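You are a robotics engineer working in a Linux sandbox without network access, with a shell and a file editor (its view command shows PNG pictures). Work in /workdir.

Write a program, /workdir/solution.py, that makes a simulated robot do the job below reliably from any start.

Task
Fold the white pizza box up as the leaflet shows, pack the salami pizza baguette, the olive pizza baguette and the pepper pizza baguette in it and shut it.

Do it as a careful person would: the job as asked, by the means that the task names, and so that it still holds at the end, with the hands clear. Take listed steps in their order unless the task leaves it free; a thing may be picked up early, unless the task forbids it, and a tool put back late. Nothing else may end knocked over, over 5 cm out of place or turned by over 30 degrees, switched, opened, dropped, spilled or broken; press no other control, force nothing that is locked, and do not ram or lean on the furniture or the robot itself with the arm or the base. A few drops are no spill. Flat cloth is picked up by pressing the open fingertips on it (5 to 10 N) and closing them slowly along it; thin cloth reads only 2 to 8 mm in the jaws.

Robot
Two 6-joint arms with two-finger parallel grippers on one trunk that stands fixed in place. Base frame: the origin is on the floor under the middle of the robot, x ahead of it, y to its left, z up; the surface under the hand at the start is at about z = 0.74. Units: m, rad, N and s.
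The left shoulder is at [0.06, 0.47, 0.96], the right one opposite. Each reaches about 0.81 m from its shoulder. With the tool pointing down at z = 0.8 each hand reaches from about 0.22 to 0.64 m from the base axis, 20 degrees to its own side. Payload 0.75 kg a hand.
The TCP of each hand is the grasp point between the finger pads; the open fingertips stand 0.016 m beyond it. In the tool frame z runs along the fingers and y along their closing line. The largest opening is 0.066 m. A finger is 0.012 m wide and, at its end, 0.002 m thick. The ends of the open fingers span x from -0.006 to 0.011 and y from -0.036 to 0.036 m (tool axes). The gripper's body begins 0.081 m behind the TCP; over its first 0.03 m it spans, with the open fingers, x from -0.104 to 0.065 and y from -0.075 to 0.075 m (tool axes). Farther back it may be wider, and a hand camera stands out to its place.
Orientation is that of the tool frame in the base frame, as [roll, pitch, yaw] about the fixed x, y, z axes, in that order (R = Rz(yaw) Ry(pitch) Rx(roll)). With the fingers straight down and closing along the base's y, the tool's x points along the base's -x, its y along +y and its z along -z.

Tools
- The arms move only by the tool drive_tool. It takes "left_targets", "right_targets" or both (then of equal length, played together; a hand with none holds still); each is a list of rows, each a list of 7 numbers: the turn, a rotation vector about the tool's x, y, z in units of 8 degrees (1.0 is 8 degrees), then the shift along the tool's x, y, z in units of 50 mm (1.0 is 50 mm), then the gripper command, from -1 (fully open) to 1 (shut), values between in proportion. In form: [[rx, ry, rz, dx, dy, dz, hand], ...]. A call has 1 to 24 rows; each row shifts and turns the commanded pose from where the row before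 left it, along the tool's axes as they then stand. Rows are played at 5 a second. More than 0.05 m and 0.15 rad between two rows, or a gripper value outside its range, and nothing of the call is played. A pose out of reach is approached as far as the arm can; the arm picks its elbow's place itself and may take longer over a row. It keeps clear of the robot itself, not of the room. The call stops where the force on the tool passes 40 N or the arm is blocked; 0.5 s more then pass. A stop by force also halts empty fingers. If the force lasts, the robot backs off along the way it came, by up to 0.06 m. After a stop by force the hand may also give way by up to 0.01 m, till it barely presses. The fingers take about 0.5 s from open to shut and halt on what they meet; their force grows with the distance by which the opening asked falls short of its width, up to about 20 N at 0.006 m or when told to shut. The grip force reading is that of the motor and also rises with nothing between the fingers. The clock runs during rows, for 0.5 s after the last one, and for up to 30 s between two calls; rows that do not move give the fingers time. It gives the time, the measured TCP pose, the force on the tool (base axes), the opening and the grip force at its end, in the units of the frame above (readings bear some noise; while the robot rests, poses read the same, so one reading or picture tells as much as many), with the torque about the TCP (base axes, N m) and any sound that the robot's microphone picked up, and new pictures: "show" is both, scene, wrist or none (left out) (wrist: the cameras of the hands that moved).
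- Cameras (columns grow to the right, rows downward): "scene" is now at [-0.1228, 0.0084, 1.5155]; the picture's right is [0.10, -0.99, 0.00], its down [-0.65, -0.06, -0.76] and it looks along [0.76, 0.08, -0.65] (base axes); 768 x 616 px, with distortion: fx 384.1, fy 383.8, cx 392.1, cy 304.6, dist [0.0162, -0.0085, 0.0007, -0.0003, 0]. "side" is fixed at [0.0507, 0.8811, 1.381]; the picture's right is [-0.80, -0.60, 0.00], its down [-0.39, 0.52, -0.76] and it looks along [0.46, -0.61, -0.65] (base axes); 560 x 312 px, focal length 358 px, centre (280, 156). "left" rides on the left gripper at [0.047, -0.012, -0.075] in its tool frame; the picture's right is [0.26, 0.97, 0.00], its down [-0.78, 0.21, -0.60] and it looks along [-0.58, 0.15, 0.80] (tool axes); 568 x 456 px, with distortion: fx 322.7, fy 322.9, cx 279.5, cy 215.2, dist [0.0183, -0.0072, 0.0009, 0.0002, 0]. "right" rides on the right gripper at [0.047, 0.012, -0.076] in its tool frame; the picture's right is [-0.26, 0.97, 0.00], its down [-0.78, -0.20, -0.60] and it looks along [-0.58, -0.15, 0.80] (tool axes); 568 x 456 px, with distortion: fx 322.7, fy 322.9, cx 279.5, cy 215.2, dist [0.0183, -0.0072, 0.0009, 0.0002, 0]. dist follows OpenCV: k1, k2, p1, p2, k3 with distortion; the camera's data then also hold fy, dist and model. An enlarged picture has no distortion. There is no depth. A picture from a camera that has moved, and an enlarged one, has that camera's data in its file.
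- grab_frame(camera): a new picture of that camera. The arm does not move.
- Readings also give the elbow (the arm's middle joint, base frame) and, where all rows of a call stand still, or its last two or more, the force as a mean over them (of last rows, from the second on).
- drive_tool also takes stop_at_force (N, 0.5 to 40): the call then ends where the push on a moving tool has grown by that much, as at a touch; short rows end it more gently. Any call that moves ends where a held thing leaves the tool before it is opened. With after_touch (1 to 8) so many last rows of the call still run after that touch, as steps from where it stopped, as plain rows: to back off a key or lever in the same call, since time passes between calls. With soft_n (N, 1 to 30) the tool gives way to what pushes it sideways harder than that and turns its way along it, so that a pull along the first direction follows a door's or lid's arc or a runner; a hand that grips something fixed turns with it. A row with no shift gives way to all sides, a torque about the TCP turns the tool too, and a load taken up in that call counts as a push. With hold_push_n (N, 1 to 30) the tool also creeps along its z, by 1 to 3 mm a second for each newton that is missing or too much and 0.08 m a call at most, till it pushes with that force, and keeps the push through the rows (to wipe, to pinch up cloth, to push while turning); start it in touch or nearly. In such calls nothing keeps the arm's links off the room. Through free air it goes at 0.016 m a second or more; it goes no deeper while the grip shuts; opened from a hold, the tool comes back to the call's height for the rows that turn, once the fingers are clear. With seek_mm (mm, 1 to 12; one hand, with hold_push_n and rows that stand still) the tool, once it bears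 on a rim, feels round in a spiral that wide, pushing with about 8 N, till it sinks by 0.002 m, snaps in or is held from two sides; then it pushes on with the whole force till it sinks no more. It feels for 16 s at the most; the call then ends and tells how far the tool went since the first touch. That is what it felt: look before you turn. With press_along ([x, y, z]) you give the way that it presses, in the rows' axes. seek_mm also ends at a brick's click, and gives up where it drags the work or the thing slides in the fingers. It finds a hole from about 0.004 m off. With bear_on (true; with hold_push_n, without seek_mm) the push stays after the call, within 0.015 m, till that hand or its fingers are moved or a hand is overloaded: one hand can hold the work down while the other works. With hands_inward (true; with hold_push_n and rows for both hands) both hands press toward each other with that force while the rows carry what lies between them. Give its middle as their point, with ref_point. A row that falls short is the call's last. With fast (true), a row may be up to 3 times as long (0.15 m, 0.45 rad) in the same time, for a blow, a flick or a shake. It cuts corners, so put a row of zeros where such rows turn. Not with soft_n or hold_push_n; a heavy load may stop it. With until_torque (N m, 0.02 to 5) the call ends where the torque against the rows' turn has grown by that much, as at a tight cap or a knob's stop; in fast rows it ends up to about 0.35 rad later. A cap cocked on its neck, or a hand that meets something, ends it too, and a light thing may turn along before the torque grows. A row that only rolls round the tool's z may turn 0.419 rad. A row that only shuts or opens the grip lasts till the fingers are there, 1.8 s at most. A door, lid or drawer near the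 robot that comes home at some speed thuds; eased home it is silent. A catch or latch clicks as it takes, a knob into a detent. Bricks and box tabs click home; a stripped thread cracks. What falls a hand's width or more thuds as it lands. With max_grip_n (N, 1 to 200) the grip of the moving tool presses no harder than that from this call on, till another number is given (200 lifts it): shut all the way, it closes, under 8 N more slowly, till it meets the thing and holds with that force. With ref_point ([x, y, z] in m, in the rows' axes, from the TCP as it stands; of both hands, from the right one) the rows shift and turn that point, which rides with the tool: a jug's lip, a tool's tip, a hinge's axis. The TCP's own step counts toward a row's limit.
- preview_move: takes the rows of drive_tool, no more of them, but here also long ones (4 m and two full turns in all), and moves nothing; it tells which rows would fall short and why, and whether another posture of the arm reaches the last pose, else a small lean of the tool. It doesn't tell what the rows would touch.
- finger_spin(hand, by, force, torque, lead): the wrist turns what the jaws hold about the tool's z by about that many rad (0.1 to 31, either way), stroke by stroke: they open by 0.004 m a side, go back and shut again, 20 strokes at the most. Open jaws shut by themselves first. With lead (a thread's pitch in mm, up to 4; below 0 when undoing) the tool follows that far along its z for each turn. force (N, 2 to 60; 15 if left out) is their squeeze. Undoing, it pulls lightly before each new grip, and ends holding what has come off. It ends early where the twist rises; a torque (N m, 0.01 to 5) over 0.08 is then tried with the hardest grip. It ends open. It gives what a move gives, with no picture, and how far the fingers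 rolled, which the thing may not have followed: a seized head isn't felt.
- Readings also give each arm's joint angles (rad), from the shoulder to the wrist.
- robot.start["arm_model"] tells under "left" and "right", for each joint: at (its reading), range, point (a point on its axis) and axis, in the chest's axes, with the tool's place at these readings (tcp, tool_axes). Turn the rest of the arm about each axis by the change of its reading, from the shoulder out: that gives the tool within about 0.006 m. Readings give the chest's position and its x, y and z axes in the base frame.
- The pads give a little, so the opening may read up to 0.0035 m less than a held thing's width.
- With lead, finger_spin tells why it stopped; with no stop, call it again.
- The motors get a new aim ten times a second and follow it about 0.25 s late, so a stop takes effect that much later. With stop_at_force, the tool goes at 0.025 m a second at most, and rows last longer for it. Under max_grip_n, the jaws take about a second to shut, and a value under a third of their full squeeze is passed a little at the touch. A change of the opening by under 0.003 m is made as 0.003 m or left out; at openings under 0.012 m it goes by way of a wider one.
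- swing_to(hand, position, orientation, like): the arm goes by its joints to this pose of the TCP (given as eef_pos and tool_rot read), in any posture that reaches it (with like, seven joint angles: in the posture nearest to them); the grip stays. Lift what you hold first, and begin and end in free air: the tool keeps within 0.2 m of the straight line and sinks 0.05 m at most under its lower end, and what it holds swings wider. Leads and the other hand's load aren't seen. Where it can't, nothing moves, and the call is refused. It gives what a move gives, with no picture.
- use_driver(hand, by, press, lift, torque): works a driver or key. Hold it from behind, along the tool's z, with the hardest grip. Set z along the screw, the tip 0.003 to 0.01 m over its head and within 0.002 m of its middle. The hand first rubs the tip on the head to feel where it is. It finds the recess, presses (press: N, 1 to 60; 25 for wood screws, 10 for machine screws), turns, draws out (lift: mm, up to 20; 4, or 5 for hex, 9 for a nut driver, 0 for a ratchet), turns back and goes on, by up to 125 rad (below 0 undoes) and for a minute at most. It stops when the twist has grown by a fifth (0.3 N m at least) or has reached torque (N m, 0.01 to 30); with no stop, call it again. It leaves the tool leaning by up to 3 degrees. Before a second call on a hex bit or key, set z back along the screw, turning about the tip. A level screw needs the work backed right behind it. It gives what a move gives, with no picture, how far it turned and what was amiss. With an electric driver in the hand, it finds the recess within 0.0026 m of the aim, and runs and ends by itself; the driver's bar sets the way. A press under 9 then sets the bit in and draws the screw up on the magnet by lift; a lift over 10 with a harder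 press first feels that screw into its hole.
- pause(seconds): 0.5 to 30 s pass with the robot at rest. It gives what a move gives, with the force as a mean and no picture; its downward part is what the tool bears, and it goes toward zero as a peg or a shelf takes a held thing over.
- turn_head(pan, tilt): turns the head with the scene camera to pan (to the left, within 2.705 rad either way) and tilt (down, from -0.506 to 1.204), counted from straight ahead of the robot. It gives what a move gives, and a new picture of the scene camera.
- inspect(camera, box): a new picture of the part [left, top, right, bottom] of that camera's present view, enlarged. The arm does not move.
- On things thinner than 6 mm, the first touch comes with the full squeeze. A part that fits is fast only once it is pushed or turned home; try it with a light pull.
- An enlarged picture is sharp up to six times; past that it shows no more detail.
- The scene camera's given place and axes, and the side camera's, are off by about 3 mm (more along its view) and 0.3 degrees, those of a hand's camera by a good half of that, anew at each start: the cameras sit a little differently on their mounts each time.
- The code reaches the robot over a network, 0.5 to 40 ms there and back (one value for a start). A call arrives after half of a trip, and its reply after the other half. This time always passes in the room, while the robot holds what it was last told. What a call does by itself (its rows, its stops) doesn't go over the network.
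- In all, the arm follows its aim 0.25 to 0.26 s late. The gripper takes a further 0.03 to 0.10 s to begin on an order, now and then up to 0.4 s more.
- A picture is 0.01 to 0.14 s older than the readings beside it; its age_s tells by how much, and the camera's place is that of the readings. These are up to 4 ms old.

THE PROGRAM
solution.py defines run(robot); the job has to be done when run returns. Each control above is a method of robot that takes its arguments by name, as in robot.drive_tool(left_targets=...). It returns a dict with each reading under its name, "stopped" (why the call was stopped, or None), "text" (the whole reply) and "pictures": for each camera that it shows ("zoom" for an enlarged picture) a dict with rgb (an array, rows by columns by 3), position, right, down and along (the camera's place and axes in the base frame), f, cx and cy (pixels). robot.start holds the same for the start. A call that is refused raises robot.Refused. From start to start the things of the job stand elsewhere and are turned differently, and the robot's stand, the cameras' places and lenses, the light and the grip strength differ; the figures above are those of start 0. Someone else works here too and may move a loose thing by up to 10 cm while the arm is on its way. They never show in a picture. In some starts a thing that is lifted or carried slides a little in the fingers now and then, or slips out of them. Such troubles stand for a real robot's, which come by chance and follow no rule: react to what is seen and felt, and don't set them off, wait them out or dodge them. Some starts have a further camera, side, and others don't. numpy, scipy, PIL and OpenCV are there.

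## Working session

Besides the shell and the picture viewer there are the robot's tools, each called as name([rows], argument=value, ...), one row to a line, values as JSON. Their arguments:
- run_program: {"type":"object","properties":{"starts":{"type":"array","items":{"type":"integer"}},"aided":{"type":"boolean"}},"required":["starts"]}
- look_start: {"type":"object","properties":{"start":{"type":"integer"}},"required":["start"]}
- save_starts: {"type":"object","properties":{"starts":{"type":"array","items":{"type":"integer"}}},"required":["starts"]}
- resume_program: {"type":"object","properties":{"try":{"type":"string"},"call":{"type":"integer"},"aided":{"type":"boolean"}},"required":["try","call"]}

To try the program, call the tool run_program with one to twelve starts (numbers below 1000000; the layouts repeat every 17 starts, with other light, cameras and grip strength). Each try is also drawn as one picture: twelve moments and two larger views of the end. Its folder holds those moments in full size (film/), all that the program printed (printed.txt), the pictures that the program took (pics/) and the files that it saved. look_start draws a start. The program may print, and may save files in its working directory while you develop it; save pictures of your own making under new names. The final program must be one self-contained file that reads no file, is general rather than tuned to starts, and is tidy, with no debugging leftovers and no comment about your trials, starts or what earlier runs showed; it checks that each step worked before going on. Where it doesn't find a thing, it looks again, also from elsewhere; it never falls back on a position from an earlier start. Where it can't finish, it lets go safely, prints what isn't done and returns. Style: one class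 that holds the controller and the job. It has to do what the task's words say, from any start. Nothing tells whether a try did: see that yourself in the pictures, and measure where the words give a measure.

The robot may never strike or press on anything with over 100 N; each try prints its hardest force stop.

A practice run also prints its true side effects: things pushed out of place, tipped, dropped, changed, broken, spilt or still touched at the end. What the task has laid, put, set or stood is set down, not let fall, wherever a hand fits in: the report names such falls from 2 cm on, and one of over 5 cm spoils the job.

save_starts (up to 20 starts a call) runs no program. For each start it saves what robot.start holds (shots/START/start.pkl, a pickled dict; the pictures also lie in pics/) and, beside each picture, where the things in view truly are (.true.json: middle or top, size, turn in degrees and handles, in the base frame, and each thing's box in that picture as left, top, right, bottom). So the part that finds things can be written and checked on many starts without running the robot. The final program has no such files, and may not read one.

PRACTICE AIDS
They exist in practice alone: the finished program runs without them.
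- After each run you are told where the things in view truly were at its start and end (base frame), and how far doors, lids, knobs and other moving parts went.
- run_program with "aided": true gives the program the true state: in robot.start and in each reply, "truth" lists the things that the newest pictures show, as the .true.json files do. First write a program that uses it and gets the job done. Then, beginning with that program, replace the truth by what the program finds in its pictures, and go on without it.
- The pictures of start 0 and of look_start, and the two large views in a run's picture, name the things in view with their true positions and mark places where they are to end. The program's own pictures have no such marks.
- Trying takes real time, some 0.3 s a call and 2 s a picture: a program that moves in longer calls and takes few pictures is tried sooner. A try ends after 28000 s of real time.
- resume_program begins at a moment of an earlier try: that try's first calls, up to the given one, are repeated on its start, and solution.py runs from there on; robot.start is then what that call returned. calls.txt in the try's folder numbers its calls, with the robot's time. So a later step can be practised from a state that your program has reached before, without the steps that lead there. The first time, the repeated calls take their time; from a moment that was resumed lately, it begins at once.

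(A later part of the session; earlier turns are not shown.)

```bash
cd /workdir && ls && wc -l src/*.py job.py && cat mk.sh && cat src/a_head.py
```

```text
__pycache__
body.py
boxm.py
cal1.py
core.py
dev.py
dry.py
dry2.py
exp_near.py
fit061.pkl
geo0.py
id1.py
id2.py
id3.py
id4.py
id5.py
id6.py
id7.py
job.py
kin.py
last.sh
lay.py
m1.png
m2.png
mk.sh
montage.py
ortho.py
pics
rep.py
runs
shots
sol_chain.py
sol_front.py
sol_main.py
solution.py
src
start0
   289 src/a_head.py
   266 src/b_move.py
   333 src/c_see.py
   360 src/d_fold.py
   278 src/e_pack.py
  1526 job.py
  3052 total
#!/bin/bash
cd /workdir; cat src/a_head.py src/b_move.py src/c_see.py src/d_fold.py src/e_pack.py > job.py; python3 -m pyflakes job.py 2>/dev/null; python3 -c "import job"
"""Fold a pizza box as its leaflet shows, pack three baguettes in it and shut it.

One filter holds the box's place, its hinge angles and the errors of the cameras and the arms.
It is fed by fitting the card's edges to pictures. Every step is planned in the box's frame,
checked by a new look and repeated if it has missed.

Box frame: the origin is under the middle of the bottom, X points away from the robot, Y toward
the lid and Z up. A hand pose is (point between the fingertips, orientation, opening) in it.
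Lengths are in metres. Angles are in degrees, except for joints and inside the filter.
"""
from functools import partial
from itertools import product
from types import SimpleNamespace

import cv2
import numpy as np
from scipy.ndimage import gaussian_filter1d, map_coordinates
from scipy.spatial import cKDTree
from scipy.spatial.transform import Rotation


def vec(*values):
    return np.array(values, float)


def unit(v):
    return v / (np.linalg.norm(v, axis=-1, keepdims=True) + 1e-12)


def sind(angle):
    return np.sin(np.radians(angle))


def cosd(angle):
    return np.cos(np.radians(angle))


def heading(v):
    return np.degrees(np.arctan2(v[1], v[0]))


def rotmat(v):
    return cv2.Rodrigues(np.asarray(v, float))[0]


def rotvec(matrix):
    return Rotation.from_matrix(matrix).as_rotvec()


def Rx(angle):
    return rotmat((np.radians(angle), 0, 0))


def Ry(angle):
    return rotmat((0, np.radians(angle), 0))


def Rz(angle):
    return rotmat((0, 0, np.radians(angle)))


def steps(first, last, size):
    """Even steps of at most this size, without the first value and with the last."""
    return np.linspace(first, last, int(np.ceil(abs(last - first) / size)) + 1)[1:]


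def block(*spans, spacing=0.014):
    """Points on the faces of a cuboid."""
    axes = [np.r_[low, steps(low, high, spacing)] for low, high in spans]
    return np.array([p for p in product(*axes) if any(v in span for v, span in zip(p, spans))])


def mirrored(outline):
    return [(-x, y) for x, y in outline[::-1]]


def symmetric(*half):
    return list(half) + mirrored(half)


# The arms.
SHOULDER = {"left": vec(0.06, 0.47, 0.96), "right": vec(0.06, -0.47, 0.96)}
SENSE = {"left": -1, "right": 1}
UPPER_ARM, UPPER_ARM_BEND, FOREARM, HAND = 0.30585, 0.1958, 0.300, 0.1997
TOOL_AXES = np.array([[0, 0, 1], [0, 1, 0], [-1, 0, 0]], float)
JOINT_RANGE = np.radians([[-170, -100, 14, -172, 6, -172], [170, 69, 170, 172, 124, 172]])
JOINT_EASE = np.radians([[-170, -90, 34, -170, 21, -170], [170, 65.5, 165, 170, 120, 170]])
PARKED = np.radians([-28, -14, 104, 0, 90, 0])
OPEN = 0.066
TIP = vec(0.002, 0, 0.016)
DOWN = np.diag([-1.0, 1, -1])
JAWS_X, JAWS_X_FLIPPED = Rz(-90) @ DOWN, Rz(90) @ DOWN
LEVEL = Ry(-90) @ JAWS_X
FINGER = block((-0.008, 0.008), (0, 0.02), (-0.09, -0.04))
FINGER = np.vstack([FINGER, block((-0.006, 0.006), (0, 0.004), (-0.028, 0))])
HAND_BODY = {name: np.vstack([
    block((-0.035, 0.035), (-0.075, 0.075), (-0.111, -0.081)),
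    block((-0.032, 0.032), (-0.03, 0.03), (-0.22, -0.111)),
    block((-0.104, -0.06), (-0.022, 0.022), (-0.125, -0.085)),
    block((-0.07, -0.03), (-0.015, 0.015), (-0.15, -0.115)),
    block((0.035, 0.065), (sense * 0.012 - 0.013, sense * 0.012 + 0.013), (-0.095, -0.068)),
]) - TIP for name, sense in SENSE.items()}
JOINT_STRIDE = np.radians([4, 4, 6, 8, 7, 8])

# The room: the middle of the arms' workspace, and heights over the table.
WORKSPACE = vec(0.48, 0.2, 0.74, 0)
PLATFORM_FRONT, PLATFORM_HEIGHT, CLUTTER_HEIGHT = 0.16, 0.093, 0.12

# The food. A shape is half its length, half its width and its corners' radius.
SAUCE, SAUCE_HEIGHT, TRAY, TRAY_FLOOR = (0.069, 0.021, 0.018), 0.02, (0.125, 0.1, 0.01), 0.004
SLOTS = {"salami": 0.055, "olive": -0.018, "pepper": -0.056}
LIFT = 0.08


def arm_frames(name, q):
    """The fingertip point, the tool's axes, and the axis and origin of each joint."""
    sense, q = SENSE[name], np.degrees(q)
    turret = Rz(sense * q[0])
    elbow = SHOULDER[name] + UPPER_ARM * (turret @ Ry(q[1] + np.degrees(UPPER_ARM_BEND) - 90))[:, 0]
    forearm = turret @ Ry(q[1] + q[2] - 90)
    wrist = elbow + FOREARM * forearm[:, 0]
    rolled = forearm @ Rx(sense * q[3])
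    tool = rolled @ Ry(q[4]) @ Rx(sense * q[5]) @ TOOL_AXES
    axes = [vec(0, 0, sense), turret[:, 1], turret[:, 1],
            sense * forearm[:, 0], rolled[:, 1], sense * tool[:, 2]]
    origins = [SHOULDER[name]] * 2 + [elbow] + [wrist] * 3
    return wrist + tool @ (TIP + (0, 0, HAND)), tool, np.array(axes), np.array(origins)


def arm_joints(name, point, tool):
    """The joint angles for a fingertip point and the tool's axes; a straight arm if too far."""
    sense = SENSE[name]
    wrist = point - tool @ (TIP + (0, 0, HAND)) - SHOULDER[name]
    span = min(np.linalg.norm(wrist), UPPER_ARM + FOREARM - 1e-6)
    rise = np.arctan2(wrist[2], np.hypot(*wrist[:2]))
    upper = rise + np.arccos((UPPER_ARM**2 + span**2 - FOREARM**2) / (2 * UPPER_ARM * span))
    fore = rise - np.arccos((FOREARM**2 + span**2 - UPPER_ARM**2) / (2 * FOREARM * span))
    m = (Rz(heading(wrist)) @ rotmat((0, -fore, 0))).T @ tool @ TOOL_AXES.T
    return vec(sense * np.radians(heading(wrist)), np.pi / 2 - upper - UPPER_ARM_BEND,
               upper - fore + UPPER_ARM_BEND, sense * np.arctan2(m[1, 0], -m[2, 0]),
               np.arccos(np.clip(m[0, 0], -1, 1)), sense * np.arctan2(m[0, 1], m[0, 2]))


def within(q, limits):
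    return bool(((q >= limits[0]) & (q <= limits[1])).all())


def by_finger(side, point, tool, opening, back=0.0):
    """The pose that puts one finger's inner face at a point, this far back from its end."""
    return point - tool @ vec(0, side * opening / 2, -back), tool, opening


def moved(pose, offset):
    return (pose[0] + offset, *pose[1:])


def drawn_back(pose, distance):
    return moved(pose, -distance * pose[1][:, 2])


def joint_lag(q, way):
    """How far the soft joints stay behind their aim, by weight and by friction."""
    out = UPPER_ARM * np.sin(q[1] + UPPER_ARM_BEND) + FOREARM * np.sin(q[1] + q[2]) - 0.42
    weight = vec(0, -0.42 - 3.6 * out, 0.15 + 1.9 * out, 0, -0.15 - 1.3 * out, 0)
    return np.radians(weight + way * vec(0.15, 0.95 + 2.1 * out, 0.45, 0.25, 0.3, 0.2))


# The blank, drawn flat. Each panel has a parent, a point on its hinge, its axis and an outline.
CARD, WALL = 0.003, 0.0495
SIDE = [(0.1065, -0.1045), (0.156, -0.1045), (0.156, 0.1045), (0.1065, 0.1045)]
FRONT_EAR = [(0.11, -0.164), (0.1445, -0.164), (0.1545, -0.1445), (0.1545, -0.1033), (0.11, -0.1033)]
BACK_EAR = [(0.11, 0.1033), (0.1545, 0.1033), (0.1545, 0.14), (0.1445, 0.1595), (0.11, 0.1595)]
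WING = [(0.1015, 0.1625), (0.11, 0.164), (0.121, 0.172), (0.131, 0.184), (0.1433, 0.206),
        (0.1433, 0.3365), (0.1015, 0.352)]
PANELS = {
    "bottom": (None, None, None, symmetric((0.1065, -0.1065), (0.1065, 0.1065))),
    "near side": ("bottom", (-0.1065, 0), (0, 1), mirrored(SIDE)),
    "far side": ("bottom", (0.1065, 0), (0, -1), SIDE),
    "near back ear": ("near side", (0, 0.1033), (1, 0), mirrored(BACK_EAR)),
    "far back ear": ("far side", (0, 0.1033), (1, 0), BACK_EAR),
    "near front ear": ("near side", (0, -0.1033), (-1, 0), mirrored(FRONT_EAR)),
    "far front ear": ("far side", (0, -0.1033), (-1, 0), FRONT_EAR),
    "front wall": ("bottom", (0, -0.1065), (-1, 0), symmetric((0.108, -0.1567), (0.108, -0.1065))),
    "wall top": ("front wall", (0, -0.1557), (-1, 0), symmetric((0.1035, -0.1626), (0.1035, -0.1557))),
    "inner wall": ("wall top", (0, -0.1626), (-1, 0), symmetric(
        (0.043, -0.2105), (0.045, -0.2135), (0.077, -0.2135), (0.079, -0.2105), (0.101, -0.2105),
        (0.1035, -0.1626))),
    "back wall": ("bottom", (0, 0.1065), (1, 0), symmetric((0.107, 0.1065), (0.107, 0.1559))),
    "lid": ("back wall", (0, 0.1559), (1, 0), symmetric((0.103, 0.1559), (0.103, 0.359))),
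    "near wing": ("lid", (-0.1015, 0), (0, 1), mirrored(WING)),
    "far wing": ("lid", (0.1015, 0), (0, -1), WING),
    "flap": ("lid", (0, 0.3575), (1, 0), symmetric((0.0965, 0.3575), (0.086, 0.3995))),
}
NAMES = list(PANELS)
SIDES = {"far": 1, "near": -1}
LEAST_TO_SCOOP = 11
TRIES = 4


def draw_blank():
    """A map of the flat blank, one cell a millimetre, that holds the number of each panel."""
    cells = np.full((700, 400), -1, np.int16)
    for number, (*_, outline) in enumerate(PANELS.values()):
        corners = np.round((np.array(outline) + (0.2, 0.25)) * 16000).astype(np.int32)
        cv2.fillPoly(cells, [corners], number, shift=4)
    return cells


BLANK = draw_blank()


def panel_at(points):
    cell = np.clip((points[..., :2] + (0.2005, 0.2505)) * 1000, 0, (399, 699)).astype(int)
    return BLANK[cell[..., 1], cell[..., 0]]


def sample_rims():
    """Points along every panel's outline: place, outward way, panel, and whether it is cut."""
    rows = []
    for number, (*_, outline) in enumerate(PANELS.values()):
        for a, b in zip(np.array(outline), np.roll(outline, -1, 0)):
            count, along = int(np.linalg.norm(b - a) / 0.006), unit(b - a)
            rows += [(*(a + (b - a) * (k + 0.5) / count), 0, along[1], -along[0], 0, number)
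                     for k in range(count)]
    rows = np.array(rows)
    point, out = rows[:, :3], rows[:, 3:6]
    return point, out, rows[:, 6].astype(int), panel_at(point + 0.0015 * out) < 0


def carried_by(hinge):
    """The panels that turn with this one."""
    return [hinge] + [n for child in NAMES if PANELS[child][0] == hinge for n in carried_by(child)]


def panel_frames(angles):
    """For hinge angles by name: how each panel is turned and shifted from the flat drawing."""
    frames = {"bottom": (np.eye(3), vec(0, 0, CARD / 2))}
    for name, (parent, pivot, axis, _) in list(PANELS.items())[1:]:
        turn, shift = frames[parent]
        turned = turn @ rotmat(vec(*axis, 0) * np.radians(angles[name]))
        frames[name] = turned, shift + (turn - turned) @ vec(*pivot, 0)
    return frames


RIM_POINT, RIM_OUT, RIM_PANEL, RIM_CUT = sample_rims()
FACE_POINT = np.array(list(product(np.arange(-0.15, 0.16, 0.012), np.arange(-0.21, 0.4, 0.012), [0])))
FACE_POINT = FACE_POINT[panel_at(FACE_POINT) >= 0]
CARD_POINT, CARD_PANEL = np.vstack([FACE_POINT, RIM_POINT]), np.r_[panel_at(FACE_POINT), RIM_PANEL]
CARRIES = np.array([[name in carried_by(hinge) for hinge in NAMES[1:]] for name in NAMES])

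# The filter's state. JITTER is the error of one picture alone, and BOX is x, y, z and yaw. An arm
# has six joint offsets, a shift of its base, and the shift and the turn of its camera's mount.
JITTER, HEAD, BOX, ANGLES = np.arange(6), np.arange(6, 12), np.arange(12, 16), np.arange(16, 30)
ARM = {"left": np.arange(30, 45), "right": np.arange(45, 60)}
HINGE = dict(zip(NAMES[1:], ANGLES))
ARM_DOUBT = np.r_[np.radians([1.3, 0.6, 0.6, 4, 2, 2.2]), 0.008, 0.004, 0.003, [0.0018] * 3, [0.002] * 3]
FIRST_DOUBT = np.r_[[1] * 6, 0.002, 0.002, 0.004, [0.004] * 3, 1, 1, 0.001, 1, [0.002] * 14,
                    ARM_DOUBT, ARM_DOUBT]


def project(picture, camera, points):
    """The pixels of points, for a camera given as its place and axes."""
    seen = (points - camera[0]) @ camera[1]
    depth = np.maximum(seen[..., 2], 1e-3)
    x, y = seen[..., 0] / depth, seen[..., 1] / depth
    if picture.get("dist") is not None:
        k1, k2, p1, p2, k3 = picture["dist"]
        r = np.minimum(x * x + y * y, 2)
        gain = 1 + r * (k1 + r * (k2 + r * k3))
        x, y = (x * gain + 2 * p1 * x * y + p2 * (r + 2 * x * x),
                y * gain + 2 * p2 * x * y + p1 * (r + 2 * y * y))
    return np.stack([picture["cx"] + picture["f"] * x,
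                     picture["cy"] + picture.get("fy", picture["f"]) * y], -1)


def sample(image, pixels, outside=0.0):
    return map_coordinates(image, [pixels[..., 1], pixels[..., 0]], order=1, cval=outside)


def disc(radius):
    return cv2.getStructuringElement(cv2.MORPH_ELLIPSE, (2 * int(radius) + 1,) * 2)



def outside(points, shape):
    """How far points lie outside a rounded rectangle; below 0 inside."""
    past = np.abs(points) - shape[:2] + shape[2]
    return np.linalg.norm(np.maximum(past, 0), axis=-1) + np.minimum(past.max(-1), 0) - shape[2]
```

```bash
cd /workdir && cat src/b_move.py
```

```text
class BoxPacker:
    """The controller and the job. A step that misses raises RuntimeError and is tried anew."""

    def __init__(self, robot):
        self.robot, self.reading, self.heard = robot, robot.start, ""
        self.state = np.zeros(len(FIRST_DOUBT))
        self.state[BOX] = WORKSPACE
        self.doubt = np.diag(FIRST_DOUBT**2)
        self.unseen = set()
        self.random = np.random.default_rng(0)
        self.edge, self.free = 0.25, (1.0, -1.0)
        self.tray = None
        self.tray_moved = vec(0, 0, 0)
        self.scene, self.surveyed = robot.start["pictures"]["scene"], False
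        self.left, self.right = self.arms = [SimpleNamespace(name=name) for name in SHOULDER]
        for arm in self.arms:
            self.take_over(arm)
            arm.opening, arm.adrift = OPEN, True

    # ---- Driving the arms ----

    def call(self, control, **arguments):
        try:
            reply = getattr(self.robot, control)(**arguments)
        except self.robot.Refused as refusal:
            for arm in self.arms:
                arm.adrift = True
            raise RuntimeError(f"{control} was refused: {refusal}") from refusal
        if "left_eef_pos" in reply:
            self.reading = reply
        self.heard += "".join(line for line in reply["text"].split("\n") if "heard" in line)
        return reply

    def wait(self, seconds):
        for _ in range(seconds // 10):
            self.call("pause", seconds=10)

    def read(self, arm, name):
        return self.reading[f"{arm.name}_{name}"]

    def width(self, arm):
        return self.read(arm, "grip_width")

    def joints(self, arm):
        tool = Rotation.from_euler("xyz", self.read(arm, "tool_rot")).as_matrix()
        return arm_joints(arm.name, self.read(arm, "eef_pos") + tool @ TIP, tool)

    def take_over(self, arm):
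        """Go on from the measured pose, which is the commanded one after a stop or a swing."""
        arm.aim = arm.sent = arm.farthest = self.joints(arm)
        arm.way, arm.trim, arm.lead = np.zeros((3, 6))
        arm.adrift = False

    def regain(self, arm):
        """Make the commanded pose known again after the arm has given way by itself."""
        if arm.adrift:
            self.call("swing_to", hand=arm.name, position=list(self.read(arm, "eef_pos")),
                      orientation=list(self.read(arm, "tool_rot")),
                      like=list(self.read(arm, "joint angles")))
            self.take_over(arm)

    def hand(self, arm, q=None):
        """The pose at which the arm is aimed, or the one that it has at these joint readings."""
        errors = self.state[ARM[arm.name]]
        point, tool = arm_frames(arm.name, (arm.aim if q is None else q) + errors[:6])[:2]
        return self.to_box(point + errors[6:9]), self.box_frame()[1].T @ tool, arm.opening

    def solve(self, arm, point, tool):
        errors = self.state[ARM[arm.name]]
        point, tool = self.to_room(point) - errors[6:9], self.box_frame()[1] @ tool
        return arm_joints(arm.name, point, tool) - errors[:6]

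    def reaches(self, arm, point, tool):
        return within(self.solve(arm, point, tool)[1:3], JOINT_EASE[:, 1:3])

    def leaning(self, arm, point, tool):
        """The tool's axes, leaned toward the shoulder as far as the reach asks."""
        away = point - self.to_box(SHOULDER[arm.name])
        tools = [rotmat(unit(vec(away[1], -away[0], 0)) * np.radians(angle)) @ tool for angle in range(55)]
        return next((tool for tool in tools if self.reaches(arm, point, tool)), tools[-1])

    def facing(self, arm, point, least):
        """The axes of a tool with level fingertips that leans toward its side, easy on the joints."""
        away = heading(point - self.to_box(SHOULDER[arm.name]))
        tools = (Rz(away + SENSE[arm.name] * turn) @ Ry(-lean) @ DOWN
                 for lean in range(least, 55) for turn in range(0, 50, 3))
        easy = (tool for tool in tools if within(self.solve(arm, point, tool), JOINT_EASE))
        return next(easy, Rz(away) @ Ry(-55) @ DOWN)

    def rows_to(self, arm, q, opening, leading):
        """The rows that bring the arm to these joint angles, led by what the joints will lag."""
        change = q - arm.farthest
        if leading:
            turned = (change * arm.way <= 0) & (np.abs(change) > 0.001)
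            arm.way = np.where(turned, np.sign(change), arm.way)
            arm.lead = joint_lag(q, arm.way) + arm.trim
        arm.farthest = np.where((change * arm.way > 0) | (not leading), q, arm.farthest)
        (start, first), (end, last) = (arm_frames(arm.name, x)[:2] for x in (arm.sent, q + arm.lead))
        shift, turn = end - start - (last - first) @ TIP, rotvec(first.T @ last)
        count = int(max(np.linalg.norm(shift) / 0.049, np.linalg.norm(turn) / 0.148)) + 1
        arm.aim, arm.sent, arm.opening = q, q + arm.lead, opening
        return [np.r_[turn / count / np.radians(8), shift @ first @ rotmat(turn * k / count) / count / 0.05,
                      np.clip(1 - 2 * opening / OPEN, -1, 1)].tolist() for k in range(count)]

    def play(self, arms, courses, may_stop=False, **options):
        """Drive each arm through its (joints, opening) targets. Returns whether all were played."""
        for arm, course in zip(arms, courses):
            if not all(within(q, JOINT_RANGE) for q, _ in course):
                raise RuntimeError(f"the {arm.name} arm doesn't reach")
        pressing = "hold_push_n" in options
        if pressing:
            options["press_along"] = (-arm_frames(arms[0].name, arms[0].sent)[1][2]).tolist()
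            arms[0].adrift = True
        rows = []
        for targets in zip(*courses):
            new = [self.rows_to(arm, *target, not pressing) for arm, target in zip(arms, targets)]
            count = max(map(len, new))
            rows += zip(*(part + [[0.0] * 6 + part[-1][6:]] * (count - len(part)) for part in new))
        for first in range(0, len(rows), 24):
            parts = zip(arms, zip(*rows[first:first + 24]))
            targets = {f"{arm.name}_targets": list(part) for arm, part in parts}
            reply = self.call("drive_tool", **targets, **options)
            if reply["stopped"] or "out of reach" in reply["text"]:
                for arm in arms:
                    self.take_over(arm)
                    arm.adrift = not may_stop
                if may_stop:
                    return False
                raise RuntimeError(f"the arm was stopped: {reply['stopped'] or 'out of reach'}")
        return True

    def follow(self, arm, poses, stride=0.025, **options):
        """Move the hand through these poses on straight ways."""
        course = []
        for start, end in zip([self.hand(arm)] + poses, poses):
            shift, turn = end[0] - start[0], rotvec(start[1].T @ end[1])
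            count = max(1, np.linalg.norm(shift) / stride, np.linalg.norm(turn) / 0.096)
            course += [(self.solve(arm, start[0] + share * shift, start[1] @ rotmat(share * turn)),
                        start[2] + share * (end[2] - start[2])) for share in steps(0, 1, 1 / count)]
        return self.play([arm], [course], **options)

    def shift(self, arm, offset, **options):
        return self.follow(arm, [moved(self.hand(arm), offset)], **options)

    def set_jaws(self, arm, openings, **options):
        return self.play([arm], [[(arm.aim, opening) for opening in openings]], **options)

    def arrive(self, arm, pose):
        """Glide to a pose through free air, and trim the joints until the readings agree."""
        start = self.hand(arm)[0]
        self.follow(arm, [moved(pose, share * 0.015 * unit(start - pose[0])) for share in (1, 0.4, 0.12, 0)
                          if share * 0.015 <= np.linalg.norm(start - pose[0])])
        for _ in range(3):
            point, tool, _ = self.hand(arm, self.joints(arm))
            if np.linalg.norm(point - pose[0]) < 0.0015 and np.linalg.norm(rotvec(tool.T @ pose[1])) < 0.01:
                break
            miss = arm.aim - self.joints(arm)
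            miss[np.abs(miss) < 0.0012] = 0
            friction = joint_lag(arm.aim, 1) - joint_lag(arm.aim, 0)
            change = np.where(miss * arm.way < 0, -0.3 * np.sign(miss) * friction, 0.9 * miss)
            arm.trim = np.clip(arm.trim + change, -0.025, 0.025)
            arm.way, arm.farthest = np.where(miss != 0, np.sign(miss), arm.way), arm.aim
            self.set_jaws(arm, [arm.opening])

    def press_down(self, arm, force, **options):
        self.set_jaws(arm, [arm.opening] * 6, hold_push_n=force, **options)

    def carry(self, place, arms, poses, shares=None, **options):
        """Slide the box to a place (x, y). Each hand has one pose, or one for each share of the way."""
        start = self.state[BOX].copy()
        change = vec(*place, start[2], 0) - start
        if shares is None:
            shares = steps(0, 1, 0.008 / max(0.016, np.hypot(*change[:2]), 0.23 * abs(change[3])))
        courses = [[] for _ in arms]
        for number, share in enumerate(shares):
            self.state[BOX] = start + share * change
            for arm, course, pose in zip(arms, courses, poses):
                point, tool, opening = pose[number] if isinstance(pose, list) else pose
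                course.append((self.solve(arm, point, tool), opening))
        self.state[BOX] = start
        self.play(arms, courses, **options)
        self.state[BOX] = start + change

    def body(self, arm, q, opening):
        """Points on the fingers, the hand and the forearm."""
        errors = self.state[ARM[arm.name]]
        point, tool, _, origins = arm_frames(arm.name, q + errors[:6])
        finger = FINGER + (0, opening / 2, 0)
        hand = point + np.vstack([finger, finger * (1, -1, 1), HAND_BODY[arm.name]]) @ tool.T
        forearm = np.linspace(origins[2], origins[3], 16)[:, None] + 0.032 * np.vstack([np.eye(3), -np.eye(3)])
        return np.vstack([hand, forearm.reshape(-1, 3)]) + errors[6:9]

    def room_gap(self, points):
        """How far points stay from the platform, the table, the tray and the things beside them."""
        x, y, z = (points - (0, 0, self.state[BOX[2]])).T
        (right, left), front = self.free, self.edge - x
        solids = [(x - PLATFORM_FRONT, z - PLATFORM_HEIGHT), (front, z), (front, z - 0.025, y - right),
                  (front, z - CLUTTER_HEIGHT, np.minimum(y - right + 0.25, left - 0.01 - y))]
        return min(np.max(gaps, 0).min() for gaps in solids)

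    def gaps(self, arm, targets):
        """How far the arm stays from everything else at each of these (joints, opening) targets."""
        other = self.left if arm is self.right else self.right
        near = cKDTree(np.vstack([self.card_points(), self.body(other, other.aim, other.opening)]))
        bodies = (self.body(arm, *target) for target in targets)
        return np.array([min(near.query(body, distance_upper_bound=0.05)[0].min(), self.room_gap(body))
                         for body in bodies])

    def travel(self, arm, goal, opening):
        """Take the arm to these joint angles by the clearest of several routes."""
        self.regain(arm)
        arm.trim, routes = np.zeros(6), [[goal]]
        for lift in np.radians([6, 14, 26, 40]):
            up = vec(0, -lift, 0, 0, 0, 0)
            routes += [[arm.aim + up, goal + up, goal], [arm.aim + up, PARKED, goal + up, goal]]
        best = np.inf
        for route in routes:
            joints = [a + share * (b - a) for a, b in zip([arm.aim] + route, route)
                      for share in steps(0, 1, 1 / max(1, np.linalg.norm((b - a) / JOINT_STRIDE)))]
            if 0.1 * len(joints) < best and all(within(q, JOINT_RANGE) for q in joints):
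                course = list(zip(joints, np.linspace(arm.opening, opening, len(joints) + 1)[1:]))
                gaps = self.gaps(arm, course)
                cost = 0.1 * len(course) + (np.maximum(0.045 - gaps, 0)**2).sum() / 0.012**2
                if cost < best and gaps[2:-2].min(initial=1) > 0.008:
                    best, chosen = cost, course
        if best == np.inf:
            raise RuntimeError(f"the {arm.name} arm finds no free way")
        self.play([arm], [chosen])

    def park(self, arm):
        if np.abs(arm.aim - PARKED).max() > 0.1:
            self.travel(arm, PARKED, max(arm.opening, 0.03))

    def approach(self, arm, pose, hover=None):
        """Travel to a pose near the card, look from there, and glide in if the box still stands."""
        hover = hover or drawn_back(pose, 0.055)
        self.travel(arm, self.solve(arm, *hover[:2]), hover[2])
        before = self.to_room(pose[0])
        self.look(arm)
        if np.linalg.norm(self.to_room(pose[0]) - before) > 0.02:
            raise RuntimeError("the box has moved")
        self.follow(arm, [hover])
        self.arrive(arm, pose)

    def pinch(self, arm):
        self.set_jaws(arm, [0.022, 0.013, 0, 0, 0])
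        self.check_pinch(arm)

    def holds(self, arm):
        return 0.0009 < self.width(arm) < 0.007

    def check_pinch(self, arm):
        if not self.holds(arm):
            raise RuntimeError(f"the {arm.name} hand doesn't hold the card")

    def let_go(self, arm, opening=0.026, back=0.06):
        self.set_jaws(arm, [opening] * 3, max_grip_n=200)
        self.follow(arm, [drawn_back(self.hand(arm), back)])

    def clear_view(self, arm, angles):
        """Park an arm and see where the hinges stand that it has moved."""
        self.expect(angles)
        self.park(arm)
        self.look()
```

```bash
cd /workdir && cat src/c_see.py
```

```text
    # ---- The box as the filter has it ----

    def box_frame(self, state=None):
        place = (self.state if state is None else state)[BOX]
        return place[:3], rotmat((0, 0, place[3]))

    def angles(self, state=None):
        return dict(zip(HINGE, np.degrees((self.state if state is None else state)[ANGLES])))

    def angle(self, hinge):
        return self.angles()[hinge]

    def to_room(self, point):
        origin, turn = self.box_frame()
        return origin + np.asarray(point) @ turn.T

    def to_box(self, point):
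        origin, turn = self.box_frame()
        return (point - origin) @ turn

    def room_frames(self, state):
        """The turns and shifts of all panels, from the flat drawing to the room."""
        origin, turn = self.box_frame(state)
        turns, shifts = map(np.array, zip(*panel_frames(self.angles(state)).values()))
        return turn @ turns, origin + shifts @ turn.T

    def card_points(self, without=()):
        turns, shifts = self.room_frames(self.state)
        points = np.einsum("nij,nj->ni", turns[CARD_PANEL], CARD_POINT) + shifts[CARD_PANEL]
        return points[~np.isin(CARD_PANEL, [NAMES.index(name) for name in without])]

    def forget(self, indices, doubt):
        self.doubt[indices, :] = self.doubt[:, indices] = 0
        self.doubt[indices, indices] = np.square(doubt)

    def expect(self, angles):
        """Note where hinges should stand now; the next look searches for them."""
        for hinge, angle in angles.items():
            self.state[HINGE[hinge]] = np.radians(angle)
        self.unseen.update(angles)

    # ---- Seeing ----

    def make_view(self, picture, arm=None):
        """A picture with its white balanced on the card, and what stuff it shows where."""
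        rgb = cv2.GaussianBlur(picture["rgb"].astype("f4"), (0, 0), 0.7) + 4
        bright = rgb[rgb[..., 2] >= np.percentile(rgb[..., 2], 94)]
        rgb /= np.median(bright, 0)
        red, green, blue = rgb.transpose(2, 0, 1)
        dark = cv2.morphologyEx((rgb.max(2) < 0.36).astype("u1"), cv2.MORPH_OPEN, disc(4))
        axes = np.array([picture["right"], picture["down"], picture["along"]]).T
        view = SimpleNamespace(
            picture=picture, arm=arm, rgb=rgb, level=np.log(blue), maps={},
            card=((red < 1.52 * blue) & (blue > 0.3)).astype("f4"),
            wood=((red > 1.5 * blue) & (red < 1.65 * green) & (red > 0.35)).astype("f4"),
            sauce=np.clip(np.log(red / green) / 0.6 - 0.6, 0, 1),
            hidden=cv2.dilate(dark, disc(2)).astype("f4"),
            place=np.array(picture["position"]), axes=Rotation.from_matrix(axes).as_matrix())
        if arm:
            view.q = self.joints(arm)
            point, tool = arm_frames(arm.name, view.q)[:2]
            view.place, view.axes = (view.place - point) @ tool, tool.T @ view.axes
        return view

    def camera(self, view, state):
        """The camera's true place and axes, and the twist of it that each state entry causes."""
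        linear, angular = np.zeros((2, len(state), 3))
        if view.arm:
            mine = ARM[view.arm.name]
            q = view.q + state[mine[:6]] + state[JITTER]
            point, tool, joint_axes, origins = arm_frames(view.arm.name, q)
            base, mount = state[mine[6:9]], mine[9:]
            place, axes = point + base + tool @ view.place, tool @ view.axes
            for joints in (mine[:6], JITTER):
                linear[joints], angular[joints] = np.cross(origins + base, joint_axes), joint_axes
            linear[mine[6:9]], mounts = np.eye(3), [mount]
        else:
            place, axes, mounts = view.place, view.axes, [HEAD, JITTER]
        for mount in mounts:
            place, axes = place + axes @ state[mount[:3]], axes @ rotmat(state[mount[3:]])
            linear[mount[:3]] = angular[mount[3:]] = axes.T
            linear[mount[3:]] = np.cross(place, axes.T)
        return place, axes, np.hstack([linear, angular])

    def visible_edges(self, view, state):
        """The rim points at which white card should end in the picture, and the way across."""
        camera = self.camera(view, state)
        turns, shifts = self.room_frames(state)
        point = np.einsum("nij,nj->ni", turns[RIM_PANEL], RIM_POINT) + shifts[RIM_PANEL]
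        out, face = np.einsum("nij,nj->ni", turns[RIM_PANEL], RIM_OUT), turns[RIM_PANEL, :, 2]
        ray = unit(point - camera[0])
        facing, cut_facing = -(face * ray).sum(1), -(out * ray).sum(1)
        face = face * np.sign(facing)[:, None]
        point = point + face * CARD / 2
        beyond = unit(out * np.abs(facing)[:, None] - face * cut_facing[:, None])
        rays = (np.vstack([point, point + 0.006 * beyond]) - camera[0]) @ turns
        eye = np.einsum("pi,pij->pj", camera[0] - shifts, turns)[:, None]
        share = -eye[..., 2] / (rays[..., 2] + 1e-12)
        met = (panel_at(eye + share[..., None] * rays) == np.arange(len(NAMES))[:, None]) & (share > 0)
        first, behind = np.split(np.where(met, share, 9).min(0), 2)
        depth = (point - camera[0]) @ camera[1][:, 2]
        shown = (depth > 0.03) & ((1 - first) * depth < 0.005) & ((1 - behind) * depth < 0.008)
        shown &= RIM_CUT & (cut_facing > 0.2) | (behind == 9) & (np.abs(facing) > 0.12)
        point, beyond, along = point[shown], beyond[shown], np.cross(out, face)[shown]
        pixel, ahead, past = (project(view.picture, camera, point + 1e-4 * d) for d in (0, along, beyond))
        across = unit(ahead - pixel)[:, ::-1] * (1, -1)
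        across *= np.sign((across * (past - pixel)).sum(1))[:, None]
        return SimpleNamespace(point=point, pixel=pixel, across=across, panel=RIM_PANEL[shown],
                               camera=camera, turns=turns, shifts=shifts)

    def evidence(self, view, pixel, across, slack):
        """For each edge point: 1 if the picture has such an edge within the slack, below 0 if not."""
        if slack not in view.maps:
            dx, dy = (cv2.Sobel(view.level, -1, *order, scale=1 / 8) for order in ((1, 0), (0, 1)))
            size, maps = np.hypot(dx, dy), []
            grid = np.dstack(np.meshgrid(*map(np.arange, size.shape[::-1]))).astype("f4")
            inner = grid + 2.5 * np.dstack([dx, dy]) / (size[..., None] + 1e-9)
            strength = np.clip(size / 0.06 - 0.4, 0, 1) * cv2.remap(view.card, inner, None, 0)
            for way in np.arange(16) * np.pi / 8:
                aligned = -(dx * np.cos(way) + dy * np.sin(way)) > 0.88 * size
                found = cv2.dilate(strength * aligned * (1 - view.hidden), disc(slack))
                found = cv2.GaussianBlur(found, (0, 0), 0.4 * slack)
                maps.append(np.pad(found - 0.45 * (1 - view.hidden), 1))
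            view.maps[slack] = np.array(maps)
        maps = view.maps[slack]
        way = np.round(np.arctan2(across[..., 1], across[..., 0]) * 8 / np.pi).astype(int) % 16
        cell = np.clip(pixel + 1.5, 0, (maps.shape[2] - 1, maps.shape[1] - 1)).astype(int)
        return maps[way, cell[..., 1], cell[..., 0]] / 0.55

    def likeliest(self, view, states, slack, costs=0):
        edges = (self.visible_edges(view, state) for state in states)
        scores = [self.evidence(view, e.pixel, e.across, slack).sum() for e in edges]
        return states[np.argmax(np.array(scores) - costs)]

    def search_place(self, view, state, reach, swing, size):
        """Slide and turn the whole box over a grid and return the state that suits best."""
        edges = self.visible_edges(view, state)
        thin = max(1, int(size / 0.003))
        points, across = edges.point[::thin] - state[BOX[:3]], edges.across[::thin]
        grid = np.r_[-reach, steps(-reach, reach, size)]
        slides = np.array(list(product(grid, grid, [0])))
        slack = max(2, round(0.6 * size * view.picture["f"]))
        best = -np.inf
        for yaw in np.r_[-swing, steps(-swing, swing, 220 * size)]:
            moved = state[BOX[:3]] + slides[:, None] + points @ Rz(yaw).T
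            pixels = project(view.picture, edges.camera, moved)
            scores = self.evidence(view, pixels, across @ Rz(-yaw)[:2, :2].T, slack).sum(1)
            if scores.max() > best:
                best, change = scores.max(), np.r_[slides[scores.argmax()], np.radians(yaw)]
        state = state.copy()
        state[BOX] += change
        return state

    def search_angles(self, view, state, expected):
        """Swing each freshly moved hinge through its range, also with its child held level."""
        hinges = [hinge for hinge in HINGE if hinge in self.unseen]
        pairs = [(PANELS[hinge][0], hinge) for hinge in hinges[::-1] if PANELS[hinge][0] in hinges]
        for hinge, child in [(hinge, None) for hinge in hinges] + pairs * 2:
            for first, second in [(hinge, child)] + [(child, None)] * bool(child):
                size = 1.5 if "lid" in carried_by(first) and not second else 4
                options = np.radians(np.arange(-3, 125, size))
                states = np.tile(state, (len(options), 1))
                states[:, HINGE[first]] = options
                if second:
                    states[:, HINGE[second]] += state[HINGE[first]] - options
                away = np.abs(states - expected)[:, ANGLES].sum(1)
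                state = self.likeliest(view, np.vstack([state, states]), 3,
                                       np.r_[np.abs(state - expected)[ANGLES].sum(), away] * 3)
        return state

    def refine(self, view, state, prior, radii):
        """Pull the edges onto the picture's. Returns the state, its doubt and the share that fits."""
        sure = np.linalg.inv(self.doubt)
        for radius in radii:
            edges = self.visible_edges(view, state)
            offsets = np.arange(-radius - 3, radius + 3.1, 0.5)
            pixels = edges.pixel[:, None] + edges.across[:, None] * offsets[:, None]
            level, free = sample(view.level, pixels), sample(view.hidden, pixels, 1) < 0.5
            drop = (level[:, 4:-8] - level[:, 8:-4]) * (sample(view.card, pixels[:, :-12]) > 0.5)
            drop *= free[:, :-12] & free[:, 12:]
            peak = (np.minimum(drop, 0.2 + 0.2 * drop) * (1 - 0.4 * (offsets[6:-6] / radius)**2)).argmax(1)
            light = np.exp(level)
            fall = np.maximum(light[:, :-1] - light[:, 1:], 0)**2
            fall *= np.abs(offsets[1:] - 0.25 - offsets[6 + peak, None]) < 2.5
            miss = fall @ (offsets[1:] - 0.25) / (fall.sum(1) + 1e-12)
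            found = drop[np.arange(len(peak)), peak] > 0.09
            weight = found / (1 + (miss / max(0.8, radius / 3))**2)**2
            jacobian = self.edge_jacobian(view, state, edges, edges.pixel, edges.across)
            total = sure + jacobian.T @ (jacobian * weight[:, None])
            state = state + np.linalg.solve(total, jacobian.T @ (weight * miss) - sure @ (state - prior))
        fits, unhidden = found & (np.abs(miss) < 1.5), free.all(1)
        return state, np.linalg.inv(total), fits[unhidden].sum() / max(unhidden.sum(), 40)

    def edge_jacobian(self, view, state, edges, pixel, across):
        """How many pixels each edge point moves across its edge with each entry of the state."""
        place, axes, camera_twists = edges.camera
        seen = (edges.point - place) @ axes
        slope = np.c_[across, -(across * seen[:, :2]).sum(1) / seen[:, 2]]
        slope = slope @ axes.T * view.picture["f"] / seen[:, 2:]
        lever = np.c_[slope, np.cross(edges.point, slope)]
        jacobian = -lever @ camera_twists.T
        jacobian[:, BOX[:3]] = slope
        jacobian[:, BOX[3]] = np.cross(edges.point - state[BOX[:3]], slope)[:, 2]
        for number, (_, pivot, axis, _) in list(enumerate(PANELS.values()))[1:]:
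            axis = edges.turns[number] @ vec(*axis, 0)
            pivot = edges.turns[number] @ vec(*pivot, 0) + edges.shifts[number]
            moved = lever @ np.r_[np.cross(pivot, axis), axis]
            jacobian[:, ANGLES[number - 1]] = moved * CARRIES[edges.panel, number - 1]
        return jacobian

    def fit_box(self, view, reach, least):
        """Find the box and its hinges in a view of the scene camera. Returns whether it fits."""
        self.state[JITTER] = 0
        self.forget(JITTER, [0.0003] * 3 + [0.0002] * 3)
        self.forget(BOX[[0, 1, 3]], (0.02, 0.02, 0.1))
        self.forget(ANGLES, [0.2 if hinge in self.unseen else 0.04 for hinge in HINGE])
        state = self.state
        if reach > 0.03:
            state = self.search_place(view, state, reach, 36, max(0.008, reach / 24))
        state = self.search_place(view, state, 0.021, 6, 0.003)
        state = self.search_angles(view, state, self.state)
        state, doubt, share = self.refine(view, state, state, (6, 4, 3, 2, 2))
        if share > least:
            self.state, self.doubt = state, doubt
            self.unseen = {hinge for hinge in self.unseen if doubt[HINGE[hinge], HINGE[hinge]] > 0.05**2}
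        return share > least

    def fit_hand(self, view):
        """Learn an arm's errors from how its camera sees the box. Returns whether it fits."""
        self.state[JITTER] = 0
        self.forget(JITTER, np.radians([0.06, 0.08, 0.08, 0.25, 0.25, 0.25]))
        spread = np.linalg.cholesky(self.doubt + 1e-14 * np.eye(len(self.state)))
        state = self.state
        for count, scale, slack in ((300, 1, 14), (100, 0.4, 8)):
            guesses = state + scale * self.random.standard_normal((count, len(state))) @ spread.T
            state = self.likeliest(view, np.vstack([state, guesses]), slack)
        state, doubt, share = self.refine(view, state, self.state, (18, 12, 8, 5, 3, 2, 2))
        if share > 0.7:
            self.state, self.doubt = state, doubt
        return share > 0.7

    def zoom_on(self, points, margin):
        """An enlarged view from the scene camera that holds these points of the room."""
        scene = self.scene
        camera = np.array(scene["position"]), np.array([scene["right"], scene["down"], scene["along"]]).T
        corners = margin * np.array(list(product((-1, 1), (-1, 1), [0])))
        pixels = project(scene, camera, (points[:, None] + corners).reshape(-1, 3))
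        box = np.clip([pixels.min(0), pixels.max(0)], 0, scene["rgb"].shape[1::-1]).astype(int)
        reply = self.call("inspect", camera="scene", box=box.ravel().tolist())
        return self.make_view(reply["pictures"]["zoom"])

    def hand_view(self, arm):
        return self.make_view(self.call("grab_frame", camera=arm.name)["pictures"][arm.name], arm)

    def look(self, arm=None):
        """See where the box is, near its last place or farther off, and check an arm against it."""
        if not any(self.fit_box(self.zoom_on(self.card_points(), reach + 0.03), reach, least)
                   for reach, least in ((0.02, 0.75), (0.13, 0.55))):
            raise RuntimeError("the box can't be made out")
        if arm:
            self.fit_hand(self.hand_view(arm))

    def find_box(self):
        """Search the whole table for the box, with the head turned other ways if need be."""
        for pan, tilt in ((0.2, 0.9), (0.55, 0.9), (-0.15, 0.9), (0.2, 0.7)):
            self.scene = self.call("turn_head", pan=pan, tilt=tilt)["pictures"]["scene"]
            if self.fit_box(self.zoom_on(self.card_points(), 0.25), 0.25, 0.6):
                return self.look()
        raise RuntimeError("the box is not to be found")

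    def from_above(self, view, image, xs, ys, height):
        """An image of the view redrawn on a level grid: rows follow x and columns y."""
        points = np.stack(np.meshgrid(xs, ys, [self.state[BOX[2]] + height], indexing="ij"), -1)
        pixels = project(view.picture, self.camera(view, self.state), points[:, :, 0])
        return cv2.remap(image, pixels.astype("f4"), None, cv2.INTER_LINEAR)

    def measure_table(self, view):
        """Find the table's near edge, and how far the table is free past both ends of the blank."""
        xs, ys = np.arange(0.2, 0.7, 0.002), self.state[BOX[1]] + np.arange(-0.5, 0.7, 0.002)
        red = self.from_above(view, view.rgb[..., 0].copy(), xs, ys, 0) + 1e-3
        wood = self.from_above(view, view.wood, xs, ys, 0) > 0.5
        cells = np.stack(np.meshgrid(xs, ys, [0], indexing="ij"), -1)[:, :, 0]
        blank = cv2.dilate((panel_at(self.to_box(cells)) >= 0).astype("u1"), disc(6)) > 0
        rise = gaussian_filter1d(np.log(red), 1, 0, order=1)
        rise = (np.minimum(rise, 0.1) * (np.roll(wood, -4, 0) & ~blank)).sum(1) / (~blank).sum(1)
        rise[xs > self.state[BOX[0]] - 0.05] = 0
        peaks = (rise > 0.5 * rise.max()) & (rise >= np.roll(rise, 1)) & (rise >= np.roll(rise, -1))
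        self.edge = xs[peaks][-1]
        taken = ~(wood | blank) & (xs[:, None] > self.edge + 0.012) & (xs[:, None] < self.edge + 0.28)
        blocked, middle = taken.sum(0) > 8, self.to_room((0, 0.1, 0))[1]
        self.free = (max(ys[blocked & (ys < middle)], default=ys[0]),
                     min(ys[blocked & (ys > middle)], default=ys[-1]))


    def outlines(self, view, image, shape, middle, reach, yaws, height, cell=0.002):
        """Where the image is bright just inside a shape and dark outside: (score, point, yaw), best first."""
        grid = np.arange(-reach - shape[0], reach + shape[0], cell)
        top = self.from_above(view, image, middle[0] + grid, middle[1] + grid, height)
        span = np.arange(-round(1.3 * shape[0] / cell), round(1.3 * shape[0] / cell) + 1) * cell
        local, scores = np.stack(np.meshgrid(span, span, indexing="ij"), -1), []
        for yaw in yaws:
            distance = outside(local @ Rz(yaw)[:2, :2], shape)
            inner, outer = (np.exp(-((distance - at) / 0.003)**2) for at in (-0.003, 0.005))
            scores.append(cv2.filter2D(top, -1, (inner / inner.sum() - outer / outer.sum()).astype("f4")))
        best, near = np.max(scores, 0), np.abs(grid) <= reach
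        peaks = np.argwhere((best >= cv2.dilate(best, disc(0.03 / cell))) & near & near[:, None])
        found = [(best[i, j], vec(middle[0] + grid[i], middle[1] + grid[j], self.state[BOX[2]]),
                  yaws[np.argmax([score[i, j] for score in scores])]) for i, j in peaks]
        return sorted(found, key=lambda match: -match[0])

    def find_food(self):
        """The baguettes by kind as (point, yaw), and the tray under or beside them."""
        middle = vec(0.5, (self.free[0] + self.state[BOX[1]]) / 2 - 0.04, self.state[BOX[2]])
        view, food = self.zoom_on(middle + np.outer((-1, 1), (0, 0.12, 0)), 0.24), {}
        matches = self.outlines(view, view.sauce, SAUCE, middle, 0.32, np.arange(0, 180, 4), SAUCE_HEIGHT)
        for score, point, yaw in matches:
            spots = np.array(list(product(np.arange(-0.055, 0.055, 0.001), np.arange(-0.012, 0.012, 0.001),
                                          [SAUCE_HEIGHT])))
            pixels = project(view.picture, self.camera(view, self.state), point + spots @ Rz(yaw).T)
            red, green, blue = (sample(view.rgb[..., k], pixels) for k in range(3))
            cheese = np.mean((green > 1.3 * blue) & (red < 1.4 * green))
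            toppings = {"salami": np.mean(red > 2 * green) / 0.4,
                        "olive": np.mean(red < 0.35 * np.percentile(red, 80)) / 0.08,
                        "pepper": np.mean((green > red) & (green > 1.3 * blue)) / 0.06}
            if score > 0.2 and cheese > 0.1:
                food.setdefault(max(toppings, key=toppings.get), (point, yaw))
        around = self.tray[0] if self.tray else vec(0.5, self.free[0] - 0.1)
        score, *tray = self.outlines(view, 1 - view.wood, TRAY, around, 0.14, np.arange(-40, 41, 2), 0.01)[0]
        self.tray = tray if score > 0.3 else None
        if self.tray:
            self.free = tray[0][1] + np.abs(Rz(tray[1])[1, :2]) @ TRAY[:2], self.free[1]
        return food
```

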